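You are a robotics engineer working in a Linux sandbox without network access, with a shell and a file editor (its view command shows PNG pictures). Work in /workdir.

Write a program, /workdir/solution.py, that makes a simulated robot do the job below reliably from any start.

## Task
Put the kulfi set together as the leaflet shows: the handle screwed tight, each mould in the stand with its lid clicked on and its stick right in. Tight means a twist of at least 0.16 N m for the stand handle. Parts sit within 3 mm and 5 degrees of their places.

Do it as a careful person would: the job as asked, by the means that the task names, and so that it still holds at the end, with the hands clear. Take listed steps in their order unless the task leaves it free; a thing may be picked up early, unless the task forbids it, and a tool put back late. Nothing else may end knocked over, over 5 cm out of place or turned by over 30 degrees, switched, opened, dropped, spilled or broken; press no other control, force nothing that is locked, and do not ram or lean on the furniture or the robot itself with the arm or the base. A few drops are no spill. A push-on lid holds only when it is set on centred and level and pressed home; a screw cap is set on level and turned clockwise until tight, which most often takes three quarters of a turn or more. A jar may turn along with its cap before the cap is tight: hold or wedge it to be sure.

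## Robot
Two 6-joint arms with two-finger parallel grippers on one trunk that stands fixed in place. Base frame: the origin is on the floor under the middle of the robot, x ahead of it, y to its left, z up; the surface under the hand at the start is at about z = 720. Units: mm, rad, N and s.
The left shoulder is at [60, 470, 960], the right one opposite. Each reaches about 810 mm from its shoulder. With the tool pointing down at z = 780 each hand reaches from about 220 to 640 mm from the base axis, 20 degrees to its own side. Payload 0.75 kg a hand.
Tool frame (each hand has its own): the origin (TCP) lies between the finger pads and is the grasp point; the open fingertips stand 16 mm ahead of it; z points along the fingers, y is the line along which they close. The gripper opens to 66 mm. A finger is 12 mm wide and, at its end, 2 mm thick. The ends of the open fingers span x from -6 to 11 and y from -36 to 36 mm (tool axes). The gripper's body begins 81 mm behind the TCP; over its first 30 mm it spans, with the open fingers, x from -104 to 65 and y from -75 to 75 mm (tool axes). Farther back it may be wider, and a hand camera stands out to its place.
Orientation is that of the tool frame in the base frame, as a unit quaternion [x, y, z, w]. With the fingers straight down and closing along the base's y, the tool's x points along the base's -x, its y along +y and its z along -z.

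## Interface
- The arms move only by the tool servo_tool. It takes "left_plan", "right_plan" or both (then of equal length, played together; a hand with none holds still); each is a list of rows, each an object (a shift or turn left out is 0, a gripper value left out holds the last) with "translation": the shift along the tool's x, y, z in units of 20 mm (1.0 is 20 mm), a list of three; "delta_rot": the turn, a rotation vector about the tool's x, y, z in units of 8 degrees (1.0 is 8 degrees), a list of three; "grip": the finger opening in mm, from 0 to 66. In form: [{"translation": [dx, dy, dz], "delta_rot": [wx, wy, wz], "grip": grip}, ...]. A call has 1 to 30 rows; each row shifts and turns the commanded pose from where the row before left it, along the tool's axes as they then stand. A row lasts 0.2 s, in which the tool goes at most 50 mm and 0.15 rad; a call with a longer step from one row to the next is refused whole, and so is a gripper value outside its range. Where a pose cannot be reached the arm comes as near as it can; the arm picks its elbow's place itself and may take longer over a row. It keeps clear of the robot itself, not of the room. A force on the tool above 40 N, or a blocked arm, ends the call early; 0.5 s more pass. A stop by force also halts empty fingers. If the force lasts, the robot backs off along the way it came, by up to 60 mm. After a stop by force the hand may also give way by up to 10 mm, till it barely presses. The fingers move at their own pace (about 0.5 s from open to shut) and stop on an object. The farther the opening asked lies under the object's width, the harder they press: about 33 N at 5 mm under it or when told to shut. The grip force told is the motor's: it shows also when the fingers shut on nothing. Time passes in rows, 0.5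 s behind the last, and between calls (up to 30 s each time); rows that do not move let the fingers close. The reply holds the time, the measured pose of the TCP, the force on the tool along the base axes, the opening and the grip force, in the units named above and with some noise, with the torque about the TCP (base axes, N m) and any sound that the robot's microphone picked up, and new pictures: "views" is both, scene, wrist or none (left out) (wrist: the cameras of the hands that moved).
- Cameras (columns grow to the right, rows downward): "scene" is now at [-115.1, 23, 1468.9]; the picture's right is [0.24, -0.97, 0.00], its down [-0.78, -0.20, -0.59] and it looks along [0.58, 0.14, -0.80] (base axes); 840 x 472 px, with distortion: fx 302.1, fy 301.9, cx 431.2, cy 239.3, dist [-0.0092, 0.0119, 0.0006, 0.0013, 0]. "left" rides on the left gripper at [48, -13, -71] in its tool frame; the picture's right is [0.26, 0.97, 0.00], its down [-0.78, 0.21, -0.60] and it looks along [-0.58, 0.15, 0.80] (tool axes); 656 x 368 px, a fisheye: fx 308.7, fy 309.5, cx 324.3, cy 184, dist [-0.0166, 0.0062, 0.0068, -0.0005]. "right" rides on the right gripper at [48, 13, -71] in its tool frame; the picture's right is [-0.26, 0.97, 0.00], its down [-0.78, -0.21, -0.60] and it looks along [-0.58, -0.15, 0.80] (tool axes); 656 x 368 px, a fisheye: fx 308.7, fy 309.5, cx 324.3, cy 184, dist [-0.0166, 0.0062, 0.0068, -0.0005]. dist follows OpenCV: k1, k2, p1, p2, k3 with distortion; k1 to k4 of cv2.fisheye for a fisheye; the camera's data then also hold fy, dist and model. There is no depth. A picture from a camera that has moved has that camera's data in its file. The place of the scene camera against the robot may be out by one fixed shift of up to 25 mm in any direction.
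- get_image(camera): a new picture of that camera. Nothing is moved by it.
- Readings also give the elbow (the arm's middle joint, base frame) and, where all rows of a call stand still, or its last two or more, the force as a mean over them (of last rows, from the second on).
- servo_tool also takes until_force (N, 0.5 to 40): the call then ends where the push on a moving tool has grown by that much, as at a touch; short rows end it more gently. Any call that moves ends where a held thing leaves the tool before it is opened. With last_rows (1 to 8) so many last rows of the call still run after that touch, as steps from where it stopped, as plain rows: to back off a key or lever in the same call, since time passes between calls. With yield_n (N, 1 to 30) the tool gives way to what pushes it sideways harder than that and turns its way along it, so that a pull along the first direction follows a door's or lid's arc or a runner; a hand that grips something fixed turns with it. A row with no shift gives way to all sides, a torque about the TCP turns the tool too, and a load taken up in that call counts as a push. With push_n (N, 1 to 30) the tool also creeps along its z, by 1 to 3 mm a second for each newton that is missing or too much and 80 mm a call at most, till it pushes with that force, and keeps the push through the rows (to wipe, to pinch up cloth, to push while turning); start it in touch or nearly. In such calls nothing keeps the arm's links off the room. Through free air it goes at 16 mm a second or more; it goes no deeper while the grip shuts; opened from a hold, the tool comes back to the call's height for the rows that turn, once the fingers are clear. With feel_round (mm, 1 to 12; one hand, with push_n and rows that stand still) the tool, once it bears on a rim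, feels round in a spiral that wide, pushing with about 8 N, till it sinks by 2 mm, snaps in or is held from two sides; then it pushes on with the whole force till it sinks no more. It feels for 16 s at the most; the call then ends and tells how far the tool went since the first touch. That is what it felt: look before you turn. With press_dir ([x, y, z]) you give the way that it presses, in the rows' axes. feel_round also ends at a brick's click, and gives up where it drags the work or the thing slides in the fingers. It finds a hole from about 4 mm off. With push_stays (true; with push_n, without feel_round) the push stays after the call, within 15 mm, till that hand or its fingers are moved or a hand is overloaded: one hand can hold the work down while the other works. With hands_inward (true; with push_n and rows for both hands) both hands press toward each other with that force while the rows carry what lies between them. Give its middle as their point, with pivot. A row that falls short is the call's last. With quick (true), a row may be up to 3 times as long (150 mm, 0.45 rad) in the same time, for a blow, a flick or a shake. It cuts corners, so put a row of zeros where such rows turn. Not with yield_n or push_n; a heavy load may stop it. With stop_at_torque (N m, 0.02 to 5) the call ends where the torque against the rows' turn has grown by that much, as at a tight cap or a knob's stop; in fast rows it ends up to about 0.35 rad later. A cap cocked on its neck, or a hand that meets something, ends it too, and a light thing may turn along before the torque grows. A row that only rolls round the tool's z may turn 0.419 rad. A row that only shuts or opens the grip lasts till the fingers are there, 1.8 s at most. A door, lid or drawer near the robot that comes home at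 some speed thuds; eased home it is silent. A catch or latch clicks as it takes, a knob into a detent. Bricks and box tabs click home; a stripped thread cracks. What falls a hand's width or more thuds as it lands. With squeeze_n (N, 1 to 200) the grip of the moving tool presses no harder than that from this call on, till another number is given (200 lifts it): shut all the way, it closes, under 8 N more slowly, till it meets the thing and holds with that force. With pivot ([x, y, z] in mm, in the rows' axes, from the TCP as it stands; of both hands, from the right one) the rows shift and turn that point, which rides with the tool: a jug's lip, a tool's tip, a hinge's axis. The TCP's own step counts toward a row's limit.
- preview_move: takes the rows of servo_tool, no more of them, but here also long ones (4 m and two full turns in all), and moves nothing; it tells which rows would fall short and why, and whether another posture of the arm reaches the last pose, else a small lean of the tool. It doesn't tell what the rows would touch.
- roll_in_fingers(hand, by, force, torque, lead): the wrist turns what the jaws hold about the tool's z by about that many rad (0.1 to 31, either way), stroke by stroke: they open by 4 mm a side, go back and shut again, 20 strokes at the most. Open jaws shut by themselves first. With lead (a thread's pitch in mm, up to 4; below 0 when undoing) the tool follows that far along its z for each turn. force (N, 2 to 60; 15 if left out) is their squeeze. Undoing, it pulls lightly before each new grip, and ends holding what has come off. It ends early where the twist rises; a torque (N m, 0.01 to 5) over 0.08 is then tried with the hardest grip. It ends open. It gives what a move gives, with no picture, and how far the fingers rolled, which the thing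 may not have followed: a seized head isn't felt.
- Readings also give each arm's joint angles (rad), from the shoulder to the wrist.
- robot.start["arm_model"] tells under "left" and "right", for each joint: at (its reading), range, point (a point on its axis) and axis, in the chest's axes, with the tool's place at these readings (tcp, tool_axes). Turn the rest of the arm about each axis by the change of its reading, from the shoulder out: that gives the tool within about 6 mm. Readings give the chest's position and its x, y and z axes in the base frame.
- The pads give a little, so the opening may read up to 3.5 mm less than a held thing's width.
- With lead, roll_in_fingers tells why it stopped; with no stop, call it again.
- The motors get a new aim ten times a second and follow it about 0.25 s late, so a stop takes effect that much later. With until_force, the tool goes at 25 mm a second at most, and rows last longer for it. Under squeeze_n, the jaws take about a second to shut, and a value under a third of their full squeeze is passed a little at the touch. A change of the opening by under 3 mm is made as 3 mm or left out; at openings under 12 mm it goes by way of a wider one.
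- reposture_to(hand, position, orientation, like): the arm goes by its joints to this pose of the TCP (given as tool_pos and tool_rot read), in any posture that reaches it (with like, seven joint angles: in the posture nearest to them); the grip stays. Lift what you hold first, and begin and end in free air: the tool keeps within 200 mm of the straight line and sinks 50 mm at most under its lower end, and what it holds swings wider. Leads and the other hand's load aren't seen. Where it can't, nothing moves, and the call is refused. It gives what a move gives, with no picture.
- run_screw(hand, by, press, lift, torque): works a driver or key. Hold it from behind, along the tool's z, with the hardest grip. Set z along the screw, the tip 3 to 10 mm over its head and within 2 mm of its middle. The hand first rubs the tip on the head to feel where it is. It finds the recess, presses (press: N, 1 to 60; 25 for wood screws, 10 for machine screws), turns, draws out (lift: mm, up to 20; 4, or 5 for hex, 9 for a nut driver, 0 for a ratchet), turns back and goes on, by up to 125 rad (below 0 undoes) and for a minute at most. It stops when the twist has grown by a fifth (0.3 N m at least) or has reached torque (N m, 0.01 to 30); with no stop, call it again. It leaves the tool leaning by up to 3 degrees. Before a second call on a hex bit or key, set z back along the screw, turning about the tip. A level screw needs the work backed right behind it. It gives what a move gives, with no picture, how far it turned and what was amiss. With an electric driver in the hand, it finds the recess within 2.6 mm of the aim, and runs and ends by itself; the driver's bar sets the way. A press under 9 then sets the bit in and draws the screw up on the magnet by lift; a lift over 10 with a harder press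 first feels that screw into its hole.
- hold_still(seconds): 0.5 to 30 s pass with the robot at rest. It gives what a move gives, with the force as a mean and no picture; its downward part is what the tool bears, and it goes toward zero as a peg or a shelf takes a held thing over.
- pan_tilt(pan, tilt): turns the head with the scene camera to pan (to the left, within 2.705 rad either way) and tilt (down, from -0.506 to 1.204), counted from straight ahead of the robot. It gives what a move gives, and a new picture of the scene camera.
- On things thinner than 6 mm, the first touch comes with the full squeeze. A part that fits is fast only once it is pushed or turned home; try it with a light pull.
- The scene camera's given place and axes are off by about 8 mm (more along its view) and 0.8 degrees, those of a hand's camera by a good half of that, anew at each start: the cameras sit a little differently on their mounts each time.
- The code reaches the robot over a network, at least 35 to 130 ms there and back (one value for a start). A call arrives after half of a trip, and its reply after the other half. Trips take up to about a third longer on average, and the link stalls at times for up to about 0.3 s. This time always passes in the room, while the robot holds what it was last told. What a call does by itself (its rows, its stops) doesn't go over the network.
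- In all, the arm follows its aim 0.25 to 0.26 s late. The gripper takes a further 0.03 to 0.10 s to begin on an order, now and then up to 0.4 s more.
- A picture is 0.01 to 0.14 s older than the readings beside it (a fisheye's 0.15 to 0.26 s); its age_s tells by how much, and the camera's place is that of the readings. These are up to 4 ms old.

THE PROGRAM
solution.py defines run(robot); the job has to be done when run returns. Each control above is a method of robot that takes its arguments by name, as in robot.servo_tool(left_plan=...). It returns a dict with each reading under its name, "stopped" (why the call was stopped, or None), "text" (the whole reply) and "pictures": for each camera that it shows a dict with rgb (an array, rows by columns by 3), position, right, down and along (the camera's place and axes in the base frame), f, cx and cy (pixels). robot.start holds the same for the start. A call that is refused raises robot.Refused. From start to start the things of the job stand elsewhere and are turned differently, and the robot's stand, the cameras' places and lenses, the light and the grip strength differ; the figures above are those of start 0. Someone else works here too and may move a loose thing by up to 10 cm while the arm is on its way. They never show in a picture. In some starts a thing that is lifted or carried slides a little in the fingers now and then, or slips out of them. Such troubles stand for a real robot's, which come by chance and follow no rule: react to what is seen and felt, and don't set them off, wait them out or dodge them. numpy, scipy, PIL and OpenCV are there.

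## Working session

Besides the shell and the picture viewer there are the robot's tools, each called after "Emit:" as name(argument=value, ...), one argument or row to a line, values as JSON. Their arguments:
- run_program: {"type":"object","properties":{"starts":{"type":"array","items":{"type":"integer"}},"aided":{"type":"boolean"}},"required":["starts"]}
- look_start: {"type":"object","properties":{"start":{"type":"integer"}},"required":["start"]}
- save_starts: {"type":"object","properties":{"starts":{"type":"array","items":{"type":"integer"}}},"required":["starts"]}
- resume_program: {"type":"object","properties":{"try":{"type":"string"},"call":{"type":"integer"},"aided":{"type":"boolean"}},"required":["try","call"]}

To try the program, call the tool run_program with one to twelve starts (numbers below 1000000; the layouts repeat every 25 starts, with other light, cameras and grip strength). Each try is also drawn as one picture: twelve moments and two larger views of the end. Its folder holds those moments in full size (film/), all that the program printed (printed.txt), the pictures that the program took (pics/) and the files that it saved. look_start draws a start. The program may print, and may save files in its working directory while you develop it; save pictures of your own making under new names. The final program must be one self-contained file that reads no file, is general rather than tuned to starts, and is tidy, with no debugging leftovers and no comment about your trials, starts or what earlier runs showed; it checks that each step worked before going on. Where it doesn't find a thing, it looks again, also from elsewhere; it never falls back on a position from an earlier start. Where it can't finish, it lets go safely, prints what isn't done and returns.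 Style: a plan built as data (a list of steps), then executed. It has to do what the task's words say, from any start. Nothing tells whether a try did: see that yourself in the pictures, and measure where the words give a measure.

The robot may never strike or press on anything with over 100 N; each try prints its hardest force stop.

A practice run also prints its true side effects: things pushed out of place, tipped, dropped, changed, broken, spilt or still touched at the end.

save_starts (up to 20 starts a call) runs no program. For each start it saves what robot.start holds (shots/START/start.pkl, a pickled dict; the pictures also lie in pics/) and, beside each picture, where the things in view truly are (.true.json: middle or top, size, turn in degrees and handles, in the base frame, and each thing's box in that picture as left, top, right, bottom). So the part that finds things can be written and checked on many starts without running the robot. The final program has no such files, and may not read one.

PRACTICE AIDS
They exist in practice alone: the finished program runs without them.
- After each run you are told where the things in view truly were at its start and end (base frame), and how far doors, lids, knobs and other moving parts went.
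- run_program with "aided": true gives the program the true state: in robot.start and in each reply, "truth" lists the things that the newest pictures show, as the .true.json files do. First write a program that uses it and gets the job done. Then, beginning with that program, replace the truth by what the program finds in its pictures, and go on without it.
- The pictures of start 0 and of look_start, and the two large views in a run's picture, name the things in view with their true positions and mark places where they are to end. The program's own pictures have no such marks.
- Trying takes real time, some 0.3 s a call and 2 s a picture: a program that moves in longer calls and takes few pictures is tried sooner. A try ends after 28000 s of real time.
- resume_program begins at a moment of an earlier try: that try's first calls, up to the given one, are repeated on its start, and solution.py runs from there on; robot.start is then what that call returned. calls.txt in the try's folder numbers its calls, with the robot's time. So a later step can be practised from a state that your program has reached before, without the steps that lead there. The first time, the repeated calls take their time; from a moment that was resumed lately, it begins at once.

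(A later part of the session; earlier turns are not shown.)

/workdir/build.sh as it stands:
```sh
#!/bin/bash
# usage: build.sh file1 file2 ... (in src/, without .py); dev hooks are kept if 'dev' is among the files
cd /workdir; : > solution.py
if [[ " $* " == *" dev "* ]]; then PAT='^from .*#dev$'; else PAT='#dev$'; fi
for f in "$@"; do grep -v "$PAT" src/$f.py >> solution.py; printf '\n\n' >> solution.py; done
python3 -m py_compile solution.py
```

Emit:
run_program(
  starts=[33,36,38,40,41,42,43,44,50,51,52,60],
  aided=true,
)

```text
start 33: the program ran to its end; ended at 1013 s after 617 calls; force stops 0; side effects: none; picture: runs/024_start33/film.png
truly, at the start (base frame, mm): kulfi stand middle [451.0, 64.0, 754.0], turned -119.0 degrees; kulfi mould middle [391.0, 223.0, 765.0], turned -103.0 degrees; kulfi stick middle [589.0, -80.0, 785.0], turned -95.0 degrees; kulfi mould middle [385.0, 317.0, 765.0], turned -26.0 degrees; kulfi stick middle [585.0, -130.0, 785.0], turned -95.0 degrees; kulfi mould middle [559.0, 193.0, 765.0], turned -130.0 degrees; kulfi stick middle [580.0, -180.0, 785.0], turned -95.0 degrees; kulfi mould middle [460.0, 215.0, 765.0], turned 98.0 degrees; kulfi stick middle [574.0, -228.0, 785.0], turned -95.0 degrees; mould lid middle [313.0, -77.0, 731.0], turned -137.0 degrees; mould lid middle [289.0, -191.0, 731.0], turned -100.0 degrees; mould lid middle [433.0, -82.0, 731.0], turned -137.0 degrees; mould lid middle [389.0, -223.0, 731.0], turned -117.0 degrees; stand handle middle [630.0, 215.0, 785.0], turned -137.0 degrees; stick block middle [582.0, -153.0, 740.0], turned -95.0 degrees
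truly, at the end (base frame, mm): kulfi stand middle [334.0, -67.0, 754.0], turned -76.0 degrees; kulfi mould middle [384.0, -98.0, 773.0], turned 74.0 degrees; kulfi stick middle [385.0, -99.0, 811.0], turned -41.0 degrees; kulfi mould middle [365.0, -16.0, 773.0], turned -77.0 degrees; kulfi stick middle [365.0, -16.0, 811.0], turned 157.0 degrees; kulfi mould middle [303.0, -118.0, 773.0], turned -88.0 degrees; kulfi stick middle [303.0, -118.0, 811.0], turned -134.0 degrees; kulfi mould middle [283.0, -36.0, 773.0], turned 88.0 degrees; kulfi stick middle [282.0, -36.0, 811.0], turned -152.0 degrees; mould lid middle [384.0, -98.0, 818.0], turned 129.0 degrees; mould lid middle [365.0, -16.0, 818.0], turned -4.0 degrees; mould lid middle [283.0, -36.0, 818.0], turned 98.0 degrees; mould lid middle [303.0, -118.0, 818.0], turned -97.0 degrees; stand handle middle [334.0, -67.0, 839.0], turned -114.0 degrees
TROUBLE 414 t 694.1 click lid 4 on: the lid is not where it was
TROUBLE 543 t 903.8 put stick 3 in: the stick does not go in
The kulfi set is put together.

start 36: the program ran to its end; ended at 950 s after 585 calls; force stops 0; side effects: none; picture: runs/024_start36/film.png
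truly, at the start (base frame, mm): kulfi stand middle [427.0, 50.0, 754.0], turned -16.0 degrees; kulfi mould middle [297.0, 171.0, 765.0], turned -174.0 degrees; kulfi stick middle [690.0, -51.0, 785.0], turned -93.0 degrees; kulfi mould middle [409.0, 226.0, 765.0], turned -62.0 degrees; kulfi stick middle [687.0, -101.0, 785.0], turned -93.0 degrees; kulfi mould middle [593.0, 119.0, 765.0], turned 179.0 degrees; kulfi stick middle [684.0, -151.0, 785.0], turned -93.0 degrees; kulfi mould middle [496.0, 313.0, 765.0], turned -121.0 degrees; kulfi stick middle [679.0, -200.0, 785.0], turned -93.0 degrees; mould lid middle [356.0, -162.0, 731.0], turned -83.0 degrees; mould lid middle [417.0, -255.0, 731.0], turned -81.0 degrees; mould lid middle [427.0, -121.0, 731.0], turned -103.0 degrees; mould lid middle [511.0, -250.0, 731.0], turned -115.0 degrees; stand handle middle [551.0, 196.0, 785.0], turned -117.0 degrees; stick block middle [685.0, -125.0, 740.0], turned -93.0 degrees
truly, at the end (base frame, mm): kulfi stand middle [356.0, -22.0, 754.0], turned 145.0 degrees; kulfi mould middle [298.0, -32.0, 773.0], turned -157.0 degrees; kulfi stick middle [367.0, -80.0, 811.0], turned 21.0 degrees; kulfi mould middle [346.0, 36.0, 773.0], turned -118.0 degrees; kulfi stick middle [298.0, -32.0, 811.0], turned -163.0 degrees; kulfi mould middle [415.0, -11.0, 773.0], turned 4.0 degrees; kulfi stick middle [346.0, 36.0, 811.0], turned 113.0 degrees; kulfi mould middle [367.0, -80.0, 773.0], turned 15.0 degrees; kulfi stick middle [415.0, -11.0, 811.0], turned 124.0 degrees; mould lid middle [298.0, -32.0, 818.0], turned -176.0 degrees; mould lid middle [346.0, 36.0, 818.0], turned 168.0 degrees; mould lid middle [415.0, -11.0, 818.0], turned 47.0 degrees; mould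 lid middle [367.0, -80.0, 818.0], turned -52.0 degrees; stand handle middle [356.0, -22.0, 839.0], turned 10.0 degrees
TROUBLE 409 t 662.6 click lid 4 on: the lid does not go in
The kulfi set is put together.

start 38: the program ran to its end; ended at 1243 s after 746 calls; force stops 0; side effects: none; picture: runs/024_start38/film.png
truly, at the start (base frame, mm): kulfi stand middle [511.0, -18.0, 754.0], turned -149.0 degrees; kulfi mould middle [292.0, 57.0, 765.0], turned -65.0 degrees; kulfi stick middle [522.0, -212.0, 785.0], turned -82.0 degrees; kulfi mould middle [309.0, 370.0, 765.0], turned 164.0 degrees; kulfi stick middle [528.0, -262.0, 785.0], turned -82.0 degrees; kulfi mould middle [491.0, 177.0, 765.0], turned -148.0 degrees; kulfi stick middle [535.0, -311.0, 785.0], turned -82.0 degrees; kulfi mould middle [415.0, 131.0, 765.0], turned 12.0 degrees; kulfi stick middle [540.0, -360.0, 785.0], turned -82.0 degrees; mould lid middle [338.0, -110.0, 731.0], turned -106.0 degrees; mould lid middle [313.0, -184.0, 731.0], turned -86.0 degrees; mould lid middle [418.0, -166.0, 731.0], turned -77.0 degrees; mould lid middle [403.0, -254.0, 731.0], turned -77.0 degrees; stand handle middle [566.0, 209.0, 785.0], turned -56.0 degrees; stick block middle [531.0, -285.0, 740.0], turned -82.0 degrees
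truly, at the end (base frame, mm): kulfi stand middle [325.0, -3.0, 754.0], turned -104.0 degrees; kulfi mould middle [356.0, -53.0, 773.0], turned 51.0 degrees; kulfi stick middle [294.0, 47.0, 811.0], turned 134.0 degrees; kulfi mould middle [375.0, 27.0, 773.0], turned -44.0 degrees; kulfi stick middle [375.0, 27.0, 811.0], turned 99.0 degrees; kulfi mould middle [274.0, -35.0, 773.0], turned -46.0 degrees; kulfi stick middle [274.0, -35.0, 811.0], turned -82.0 degrees; kulfi mould middle [294.0, 47.0, 773.0], turned 17.0 degrees; kulfi stick middle [356.0, -53.0, 811.0], turned -14.0 degrees; mould lid middle [356.0, -53.0, 818.0], turned -73.0 degrees; mould lid middle [294.0, 47.0, 818.0], turned 161.0 degrees; mould lid middle [274.0, -35.0, 818.0], turned -49.0 degrees; mould lid middle [375.0, 27.0, 818.0], turned 94.0 degrees; stand handle middle [325.0, -3.0, 839.0], turned -15.0 degrees; stick block middle [531.0, -285.0, 740.0], turned -82.0 degrees
TROUBLE 181 t 356.7 have the stand within reach: the stand is not where it was
The kulfi set is put together.

start 40: the program ran to its end; ended at 1009 s after 668 calls; force stops 0; side effects: none; picture: runs/024_start40/film.png
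truly, at the start (base frame, mm): kulfi stand middle [465.0, -92.0, 754.0], turned -80.0 degrees; kulfi mould middle [304.0, -31.0, 765.0], turned -114.0 degrees; kulfi stick middle [543.0, -269.0, 785.0], turned -76.0 degrees; kulfi mould middle [403.0, 66.0, 765.0], turned -96.0 degrees; kulfi stick middle [554.0, -318.0, 785.0], turned -76.0 degrees; kulfi mould middle [579.0, 32.0, 765.0], turned 1.0 degrees; kulfi stick middle [566.0, -367.0, 785.0], turned -76.0 degrees; kulfi mould middle [577.0, 187.0, 765.0], turned 105.0 degrees; kulfi stick middle [576.0, -415.0, 785.0], turned -76.0 degrees; mould lid middle [277.0, -183.0, 731.0], turned -121.0 degrees; mould lid middle [302.0, -318.0, 731.0], turned -53.0 degrees; mould lid middle [457.0, -224.0, 731.0], turned -104.0 degrees; mould lid middle [392.0, -349.0, 731.0], turned -84.0 degrees; stand handle middle [445.0, 129.0, 785.0], turned -69.0 degrees; stick block middle [560.0, -341.0, 740.0], turned -76.0 degrees
truly, at the end (base frame, mm): kulfi stand middle [353.0, -51.0, 754.0], turned 84.0 degrees; kulfi mould middle [398.0, -13.0, 773.0], turned 78.0 degrees; kulfi stick middle [389.0, -98.0, 811.0], turned 7.0 degrees; kulfi mould middle [306.0, -88.0, 773.0], turned -63.0 degrees; kulfi stick middle [398.0, -13.0, 811.0], turned -79.0 degrees; kulfi mould middle [315.0, -5.0, 773.0], turned -7.0 degrees; kulfi stick middle [306.0, -87.0, 811.0], turned 153.0 degrees; kulfi mould middle [390.0, -97.0, 773.0], turned -77.0 degrees; kulfi stick middle [315.0, -5.0, 811.0], turned -89.0 degrees; mould lid middle [306.0, -88.0, 818.0], turned -96.0 degrees; mould lid middle [398.0, -13.0, 818.0], turned 127.0 degrees; mould lid middle [390.0, -97.0, 818.0], turned 61.0 degrees; mould lid middle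 [315.0, -5.0, 818.0], turned -154.0 degrees; stand handle middle [353.0, -51.0, 839.0], turned 93.0 degrees; stick block middle [559.0, -341.0, 740.0], turned -77.0 degrees
TROUBLE 562 t 856.4 put stick 2 in: the stick does not go in
The kulfi set is put together.

start 41: the program ran to its end; ended at 441 s after 237 calls; force stops 0; side effects: ku mould3 is still touched; picture: runs/024_start41/film.png
truly, at the start (base frame, mm): kulfi stand middle [357.0, -123.0, 754.0], turned -29.0 degrees; kulfi mould middle [312.0, 159.0, 765.0], turned -157.0 degrees; kulfi stick middle [540.0, -320.0, 785.0], turned -136.0 degrees; kulfi mould middle [390.0, 250.0, 765.0], turned 95.0 degrees; kulfi stick middle [504.0, -354.0, 785.0], turned -136.0 degrees; kulfi mould middle [420.0, 119.0, 765.0], turned 68.0 degrees; kulfi stick middle [468.0, -389.0, 785.0], turned -136.0 degrees; kulfi mould middle [477.0, 238.0, 765.0], turned -104.0 degrees; kulfi stick middle [431.0, -422.0, 785.0], turned -136.0 degrees; mould lid middle [276.0, -271.0, 731.0], turned -89.0 degrees; mould lid middle [252.0, -362.0, 731.0], turned -77.0 degrees; mould lid middle [352.0, -286.0, 731.0], turned -85.0 degrees; mould lid middle [327.0, -367.0, 731.0], turned -107.0 degrees; stand handle middle [576.0, 33.0, 785.0], turned -75.0 degrees; stick block middle [487.0, -371.0, 740.0], turned -136.0 degrees; leaflet middle [716.0, -257.0, 853.0], turned -98.0 degrees
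truly, at the end (base frame, mm): kulfi stand middle [312.0, 5.0, 754.0], turned 164.0 degrees; kulfi mould middle [312.0, 159.0, 765.0], turned -157.0 degrees; kulfi stick middle [540.0, -320.0, 785.0], turned -136.0 degrees; kulfi mould middle [390.0, 250.0, 765.0], turned 95.0 degrees; kulfi stick middle [504.0, -354.0, 785.0], turned -136.0 degrees; kulfi mould middle [341.0, -48.0, 773.0], turned -98.0 degrees; kulfi stick middle [468.0, -389.0, 785.0], turned -136.0 degrees; kulfi mould middle [285.0, 58.0, 840.0], turned -136.0 degrees; kulfi stick middle [431.0, -422.0, 785.0], turned -136.0 degrees; mould lid middle [276.0, -271.0, 731.0], turned -89.0 degrees; mould lid middle [252.0, -362.0, 731.0], turned -77.0 degrees; mould lid middle [352.0, -286.0, 731.0], turned -85.0 degrees; mould lid middle [327.0, -367.0, 731.0], turned -107.0 degrees; stand handle middle [312.0, 5.0, 839.0], turned 96.0 degrees; stick block middle [487.0, -371.0, 740.0], turned -136.0 degrees
TROUBLE 199 t 354.3 put mould 2 in the stand: the stand is not where it was
TROUBLE 211 t 394.6 put mould 2 in the stand: the stand is not where it was
TROUBLE 224 t 429.0 put mould 2 in the stand: the right arm fell short
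TROUBLE 229 t 434.3 put mould 2 in the stand: the right arm fell short
TROUBLE 233 t 437.7 put mould 2 in the stand: the right arm fell short
TROUBLE 237 t 441.0 put mould 2 in the stand: the right arm fell short
Not done: put mould 2 in the stand; put mould 3 in the stand; put mould 4 in the stand; click lid 1 on; click lid 2 on; click lid

start 42: the program ran to its end; ended at 904 s after 590 calls; force stops 0; side effects: none; picture: runs/024_start42/film.png
truly, at the start (base frame, mm): kulfi stand middle [489.0, 58.0, 754.0], turned 101.0 degrees; kulfi mould middle [371.0, 225.0, 765.0], turned -93.0 degrees; kulfi stick middle [623.0, -138.0, 785.0], turned -125.0 degrees; kulfi mould middle [575.0, 363.0, 765.0], turned -106.0 degrees; kulfi stick middle [594.0, -179.0, 785.0], turned -125.0 degrees; kulfi mould middle [467.0, 202.0, 765.0], turned 70.0 degrees; kulfi stick middle [565.0, -220.0, 785.0], turned -125.0 degrees; kulfi mould middle [676.0, 186.0, 765.0], turned 84.0 degrees; kulfi stick middle [536.0, -258.0, 785.0], turned -125.0 degrees; mould lid middle [342.0, -151.0, 731.0], turned -120.0 degrees; mould lid middle [316.0, -290.0, 731.0], turned -106.0 degrees; mould lid middle [445.0, -162.0, 731.0], turned -83.0 degrees; mould lid middle [445.0, -242.0, 731.0], turned -67.0 degrees; stand handle middle [628.0, 75.0, 785.0], turned -101.0 degrees; stick block middle [580.0, -198.0, 740.0], turned -125.0 degrees
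truly, at the end (base frame, mm): kulfi stand middle [334.0, -24.0, 754.0], turned -6.0 degrees; kulfi mould middle [296.0, 22.0, 773.0], turned -34.0 degrees; kulfi stick middle [371.0, -71.0, 811.0], turned -74.0 degrees; kulfi mould middle [371.0, -71.0, 773.0], turned 68.0 degrees; kulfi stick middle [288.0, -61.0, 811.0], turned -93.0 degrees; kulfi mould middle [380.0, 13.0, 773.0], turned 38.0 degrees; kulfi stick middle [380.0, 12.0, 811.0], turned 108.0 degrees; kulfi mould middle [288.0, -62.0, 773.0], turned 144.0 degrees; kulfi stick middle [297.0, 23.0, 811.0], turned 130.0 degrees; mould lid middle [380.0, 13.0, 818.0], turned 61.0 degrees; mould lid middle [296.0, 22.0, 818.0], turned 174.0 degrees; mould lid middle [288.0, -62.0, 818.0], turned -68.0 degrees; mould lid middle [371.0, -71.0, 818.0], turned -28.0 degrees; stand handle middle [334.0, -24.0, 839.0], turned 179.0 degrees
The kulfi set is put together.

start 43: the program ran to its end; ended at 1087 s after 684 calls; force stops 0; side effects: none; picture: runs/024_start43/film.png
truly, at the start (base frame, mm): kulfi stand middle [573.0, 94.0, 754.0], turned -159.0 degrees; kulfi mould middle [421.0, 83.0, 765.0], turned 56.0 degrees; kulfi stick middle [636.0, -50.0, 785.0], turned -81.0 degrees; kulfi mould middle [423.0, 399.0, 765.0], turned 29.0 degrees; kulfi stick middle [644.0, -99.0, 785.0], turned -81.0 degrees; kulfi mould middle [364.0, 189.0, 765.0], turned -59.0 degrees; kulfi stick middle [652.0, -149.0, 785.0], turned -81.0 degrees; kulfi mould middle [421.0, 271.0, 765.0], turned 160.0 degrees; kulfi stick middle [657.0, -197.0, 785.0], turned -81.0 degrees; mould lid middle [400.0, -115.0, 731.0], turned -63.0 degrees; mould lid middle [426.0, -196.0, 731.0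], turned -94.0 degrees; mould lid middle [402.0, 4.0, 731.0], turned -74.0 degrees; mould lid middle [516.0, -118.0, 731.0], turned -46.0 degrees; stand handle middle [613.0, 291.0, 785.0], turned -106.0 degrees; stick block middle [647.0, -123.0, 740.0], turned -81.0 degrees
truly, at the end (base frame, mm): kulfi stand middle [380.0, -38.0, 754.0], turned -41.0 degrees; kulfi mould middle [384.0, -97.0, 773.0], turned 169.0 degrees; kulfi stick middle [321.0, -41.0, 811.0], turned -90.0 degrees; kulfi mould middle [440.0, -34.0, 773.0], turned -66.0 degrees; kulfi stick middle [378.0, 21.0, 811.0], turned 101.0 degrees; kulfi mould middle [321.0, -42.0, 773.0], turned 79.0 degrees; kulfi stick middle [440.0, -34.0, 811.0], turned 92.0 degrees; kulfi mould middle [377.0, 21.0, 773.0], turned 169.0 degrees; kulfi stick middle [385.0, -97.0, 811.0], turned 43.0 degrees; mould lid middle [440.0, -34.0, 818.0], turned 48.0 degrees; mould lid middle [384.0, -97.0, 818.0], turned -56.0 degrees; mould lid middle [377.0, 21.0, 818.0], turned -150.0 degrees; mould lid middle [321.0, -42.0, 818.0], turned -39.0 degrees; stand handle middle [380.0, -38.0, 839.0], turned 3.0 degrees
TROUBLE 634 t 1023.7 put stick 4 in: the stick does not go in
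TROUBLE 646 t 1036.1 put stick 4 in: the stick does not go in
TROUBLE 659 t 1049.2 put stick 4 in: the stick does not go in
The kulfi set is put together.

start 44: the program ran to its end; ended at 912 s after 592 calls; force stops 0; side effects: none; picture: runs/024_start44/film.png
truly, at the start (base frame, mm): kulfi stand middle [589.0, 35.0, 754.0], turned 130.0 degrees; kulfi mould middle [418.0, 38.0, 765.0], turned -121.0 degrees; kulfi stick middle [570.0, -135.0, 785.0], turned -96.0 degrees; kulfi mould middle [404.0, 305.0, 765.0], turned 108.0 degrees; kulfi stick middle [565.0, -184.0, 785.0], turned -96.0 degrees; kulfi mould middle [562.0, 210.0, 765.0], turned -150.0 degrees; kulfi stick middle [559.0, -234.0, 785.0], turned -96.0 degrees; kulfi mould middle [430.0, 214.0, 765.0], turned 17.0 degrees; kulfi stick middle [552.0, -282.0, 785.0], turned -96.0 degrees; mould lid middle [385.0, -63.0, 731.0], turned -65.0 degrees; mould lid middle [370.0, -147.0, 731.0], turned -87.0 degrees; mould lid middle [466.0, -132.0, 731.0], turned -74.0 degrees; mould lid middle [426.0, -235.0, 731.0], turned -121.0 degrees; stand handle middle [497.0, 240.0, 785.0], turned -91.0 degrees; stick block middle [562.0, -208.0, 740.0], turned -96.0 degrees
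truly, at the end (base frame, mm): kulfi stand middle [340.0, -23.0, 754.0], turned -19.0 degrees; kulfi mould middle [287.0, -48.0, 773.0], turned -100.0 degrees; kulfi stick middle [365.0, -76.0, 811.0], turned -64.0 degrees; kulfi mould middle [314.0, 31.0, 773.0], turned 145.0 degrees; kulfi stick middle [287.0, -48.0, 811.0], turned -79.0 degrees; kulfi mould middle [394.0, 3.0, 773.0], turned 46.0 degrees; kulfi stick middle [394.0, 2.0, 811.0], turned 99.0 degrees; kulfi mould middle [365.0, -77.0, 773.0], turned -109.0 degrees; kulfi stick middle [314.0, 30.0, 811.0], turned 127.0 degrees; mould lid middle [287.0, -48.0, 818.0], turned -72.0 degrees; mould lid middle [314.0, 31.0, 818.0], turned 116.0 degrees; mould lid middle [365.0, -77.0, 818.0], turned -35.0 degrees; mould lid middle [394.0, 3.0, 818.0], turned 54.0 degrees; stand handle middle [340.0, -23.0, 839.0], turned 142.0 degrees
The kulfi set is put together.

start 50: the program ran to its end; ended at 890 s after 553 calls; force stops 0; side effects: none; picture: runs/024_start50/film.png
truly, at the start (base frame, mm): kulfi stand middle [466.0, 189.0, 754.0], turned -113.0 degrees; kulfi mould middle [270.0, 291.0, 765.0], turned 1.0 degrees; kulfi stick middle [603.0, 35.0, 785.0], turned -121.0 degrees; kulfi mould middle [276.0, 373.0, 765.0], turned 137.0 degrees; kulfi stick middle [578.0, -8.0, 785.0], turned -121.0 degrees; kulfi mould middle [392.0, 331.0, 765.0], turned -141.0 degrees; kulfi stick middle [552.0, -51.0, 785.0], turned -121.0 degrees; kulfi mould middle [349.0, 504.0, 765.0], turned 122.0 degrees; kulfi stick middle [525.0, -92.0, 785.0], turned -121.0 degrees; mould lid middle [269.0, 37.0, 731.0], turned -55.0 degrees; mould lid middle [286.0, -73.0, 731.0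], turned -88.0 degrees; mould lid middle [400.0, 4.0, 731.0], turned -97.0 degrees; mould lid middle [412.0, -134.0, 731.0], turned -80.0 degrees; stand handle middle [540.0, 377.0, 785.0], turned -69.0 degrees
truly, at the end (base frame, mm): kulfi stand middle [345.0, 3.0, 754.0], turned -55.0 degrees; kulfi mould middle [354.0, 62.0, 773.0], turned 47.0 degrees; kulfi stick middle [354.0, 62.0, 811.0], turned -166.0 degrees; kulfi mould middle [403.0, -7.0, 773.0], turned 161.0 degrees; kulfi stick middle [403.0, -8.0, 811.0], turned -51.0 degrees; kulfi mould middle [334.0, -56.0, 773.0], turned -117.0 degrees; kulfi stick middle [286.0, 13.0, 811.0], turned -128.0 degrees; kulfi mould middle [286.0, 13.0, 773.0], turned -175.0 degrees; kulfi stick middle [335.0, -56.0, 811.0], turned -107.0 degrees; mould lid middle [286.0, 13.0, 818.0], turned 30.0 degrees; mould lid middle [403.0, -7.0, 818.0], turned -150.0 degrees; mould lid middle [355.0, 62.0, 818.0], turned -138.0 degrees; mould lid middle [334.0, -56.0, 818.0], turned -70.0 degrees; stand handle middle [345.0, 3.0, 839.0], turned -34.0 degrees
The kulfi set is put together.

start 51: the program ran to its end; ended at 894 s after 576 calls; force stops 0; side effects: none; picture: runs/024_start51/film.png
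truly, at the start (base frame, mm): kulfi stand middle [402.0, 41.0, 754.0], turned -175.0 degrees; kulfi mould middle [354.0, 186.0, 765.0], turned 106.0 degrees; kulfi stick middle [561.0, -151.0, 785.0], turned -111.0 degrees; kulfi mould middle [315.0, 305.0, 765.0], turned -104.0 degrees; kulfi stick middle [543.0, -197.0, 785.0], turned -111.0 degrees; kulfi mould middle [431.0, 241.0, 765.0], turned 71.0 degrees; kulfi stick middle [525.0, -244.0, 785.0], turned -111.0 degrees; kulfi mould middle [376.0, 416.0, 765.0], turned 6.0 degrees; kulfi stick middle [506.0, -289.0, 785.0], turned -111.0 degrees; mould lid middle [256.0, -12.0, 731.0], turned -103.0 degrees; mould lid middle [279.0, -214.0, 731.0], turned -114.0 degrees; mould lid middle [313.0, -126.0, 731.0], turned -82.0 degrees; mould lid middle [401.0, -116.0, 731.0], turned -101.0 degrees; stand handle middle [503.0, 202.0, 785.0], turned -110.0 degrees; stick block middle [535.0, -219.0, 740.0], turned -111.0 degrees; leaflet middle [772.0, -92.0, 853.0], turned -103.0 degrees
truly, at the end (base frame, mm): kulfi stand middle [407.0, -90.0, 754.0], turned -72.0 degrees; kulfi mould middle [354.0, -63.0, 773.0], turned 119.0 degrees; kulfi stick middle [354.0, -63.0, 811.0], turned -135.0 degrees; kulfi mould middle [434.0, -38.0, 773.0], turned -104.0 degrees; kulfi stick middle [380.0, -143.0, 811.0], turned -41.0 degrees; kulfi mould middle [381.0, -144.0, 773.0], turned -130.0 degrees; kulfi stick middle [435.0, -38.0, 811.0], turned -50.0 degrees; kulfi mould middle [460.0, -118.0, 773.0], turned -72.0 degrees; kulfi stick middle [460.0, -118.0, 811.0], turned 3.0 degrees; mould lid middle [381.0, -144.0, 818.0], turned 55.0 degrees; mould lid middle [460.0, -118.0, 818.0], turned -12.0 degrees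; mould lid middle [354.0, -63.0, 818.0], turned -172.0 degrees; mould lid middle [434.0, -38.0, 818.0], turned 144.0 degrees; stand handle middle [407.0, -90.0, 839.0], turned -22.0 degrees
TROUBLE 474 t 752.0 put stick 2 in: the stick does not go in
The kulfi set is put together.

start 52: the program ran to its end; ended at 973 s after 607 calls; force stops 0; side effects: none; picture: runs/024_start52/film.png
truly, at the start (base frame, mm): kulfi stand middle [489.0, -39.0, 754.0], turned 45.0 degrees; kulfi mould middle [306.0, 56.0, 765.0], turned 157.0 degrees; kulfi stick middle [506.0, -232.0, 785.0], turned -76.0 degrees; kulfi mould middle [401.0, 279.0, 765.0], turned 91.0 degrees; kulfi stick middle [518.0, -280.0, 785.0], turned -76.0 degrees; kulfi mould middle [357.0, 114.0, 765.0], turned 83.0 degrees; kulfi stick middle [530.0, -329.0, 785.0], turned -76.0 degrees; kulfi mould middle [505.0, 214.0, 765.0], turned 108.0 degrees; kulfi stick middle [539.0, -377.0, 785.0], turned -76.0 degrees; mould lid middle [292.0, -109.0, 731.0], turned -96.0 degrees; mould lid middle [259.0, -195.0, 731.0], turned -95.0 degrees; mould lid middle [361.0, -182.0, 731.0], turned -86.0 degrees; mould lid middle [344.0, -273.0, 731.0], turned -80.0 degrees; stand handle middle [551.0, 118.0, 785.0], turned -129.0 degrees; stick block middle [523.0, -303.0, 740.0], turned -76.0 degrees
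truly, at the end (base frame, mm): kulfi stand middle [338.0, -25.0, 754.0], turned 125.0 degrees; kulfi mould middle [328.0, -84.0, 773.0], turned 178.0 degrees; kulfi stick middle [397.0, -35.0, 811.0], turned 48.0 degrees; kulfi mould middle [348.0, 34.0, 773.0], turned 100.0 degrees; kulfi stick middle [347.0, 34.0, 811.0], turned 133.0 degrees; kulfi mould middle [397.0, -35.0, 773.0], turned 153.0 degrees; kulfi stick middle [280.0, -15.0, 811.0], turned -58.0 degrees; kulfi mould middle [279.0, -15.0, 773.0], turned 109.0 degrees; kulfi stick middle [328.0, -84.0, 811.0], turned -63.0 degrees; mould lid middle [328.0, -84.0, 818.0], turned -126.0 degrees; mould lid middle [348.0, 34.0, 818.0], turned -98.0 degrees; mould lid middle [280.0, -15.0, 818.0], turned -147.0 degrees; mould lid middle [397.0, -35.0, 818.0], turned 51.0 degrees; stand handle middle [338.0, -25.0, 839.0], turned -106.0 degrees; stick block middle [524.0, -303.0, 740.0], turned -76.0 degrees
The kulfi set is put together.

start 60: the program ran to its end; ended at 984 s after 611 calls; force stops 0; side effects: none; picture: runs/024_start60/film.png
truly, at the start (base frame, mm): kulfi stand middle [487.0, -19.0, 754.0], turned -11.0 degrees; kulfi mould middle [310.0, 49.0, 765.0], turned -3.0 degrees; kulfi stick middle [605.0, -247.0, 785.0], turned -82.0 degrees; kulfi mould middle [408.0, 252.0, 765.0], turned 31.0 degrees; kulfi stick middle [612.0, -297.0, 785.0], turned -82.0 degrees; kulfi mould middle [464.0, 107.0, 765.0], turned -102.0 degrees; kulfi stick middle [619.0, -346.0, 785.0], turned -82.0 degrees; kulfi mould middle [484.0, 171.0, 765.0], turned 2.0 degrees; kulfi stick middle [624.0, -395.0, 785.0], turned -82.0 degrees; mould lid middle [336.0, -202.0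, 731.0], turned -114.0 degrees; mould lid middle [339.0, -299.0, 731.0], turned -109.0 degrees; mould lid middle [414.0, -186.0, 731.0], turned -106.0 degrees; mould lid middle [431.0, -280.0, 731.0], turned -84.0 degrees; stand handle middle [653.0, 81.0, 785.0], turned -119.0 degrees
truly, at the end (base frame, mm): kulfi stand middle [340.0, -23.0, 754.0], turned 140.0 degrees; kulfi mould middle [398.0, -18.0, 773.0], turned 170.0 degrees; kulfi stick middle [281.0, -28.0, 811.0], turned -57.0 degrees; kulfi mould middle [335.0, 36.0, 773.0], turned -53.0 degrees; kulfi stick middle [344.0, -83.0, 811.0], turned -48.0 degrees; kulfi mould middle [281.0, -28.0, 773.0], turned -26.0 degrees; kulfi stick middle [335.0, 36.0, 811.0], turned 136.0 degrees; kulfi mould middle [345.0, -83.0, 773.0], turned 125.0 degrees; kulfi stick middle [398.0, -19.0, 811.0], turned 139.0 degrees; mould lid middle [335.0, 36.0, 818.0], turned 117.0 degrees; mould lid middle [398.0, -18.0, 818.0], turned 44.0 degrees; mould lid middle [345.0, -83.0, 818.0], turned -82.0 degrees; mould lid middle [281.0, -28.0, 818.0], turned -106.0 degrees; stand handle middle [340.0, -23.0, 839.0], turned -7.0 degrees
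TROUBLE 494 t 800.1 put stick 2 in: the stick does not go in
TROUBLE 558 t 901.8 put stick 3 in: the stick does not go in
The kulfi set is put together.
```

```bash
cd /workdir && ls && wc -l src/*.py && cat mk.sh && cat sub.py
```

```text
__pycache__
build.sh
cal0.pkl
ck.py
clean.sh
crop.py
dry.py
dv.py
fd.py
fits.pkl
geo.py
log.txt
mk.sh
mont.py
parts_param.py
pics
runs
shots
solution.py
src
src_ctx3
start0
sub.py
t10.py
t11.py
t12.py
t13.py
t14.py
t15.py
t16.py
t17.py
t18.py
t19.py
t2.py
t20.py
t21.py
t22.py
t23.py
t24.py
t25.py
t26.py
t27.py
t3.py
t4.py
t5.py
t6.py
t7.py
t8.py
t9.py
t_cal.py
t_fing.py
t_stand.py
v
views6.pkl
   191 src/arm.py
   130 src/arm_old.py
    71 src/cam.py
    61 src/dev.py
    38 src/exp0.py
    29 src/exp1.py
    12 src/exp10.py
    48 src/exp2.py
    96 src/exp3.py
    43 src/exp4.py
    32 src/exp5.py
    22 src/exp6.py
    25 src/exp7.py
    14 src/exp8.py
    13 src/exp9.py
   101 src/eyes.py
   236 src/fit.py
   421 src/job.py
   142 src/kin.py
   189 src/moves.py
    60 src/parts.py
   158 src/room.py
    78 src/shapes.py
   105 src/spot.py
    97 src/survey.py
   150 src/world.py
  2562 total
#!/bin/bash
# mk.sh [dev [expN]]
cd /workdir; ./build.sh kin cam fit shapes parts world spot arm room eyes moves survey job "$@"
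def sub(f,*pairs):
    s=open('/workdir/src/'+f).read()
    for a,b in pairs:
        assert a in s,(f,a)
        s=s.replace(a,b)
    open('/workdir/src/'+f,'w').write(s)
```

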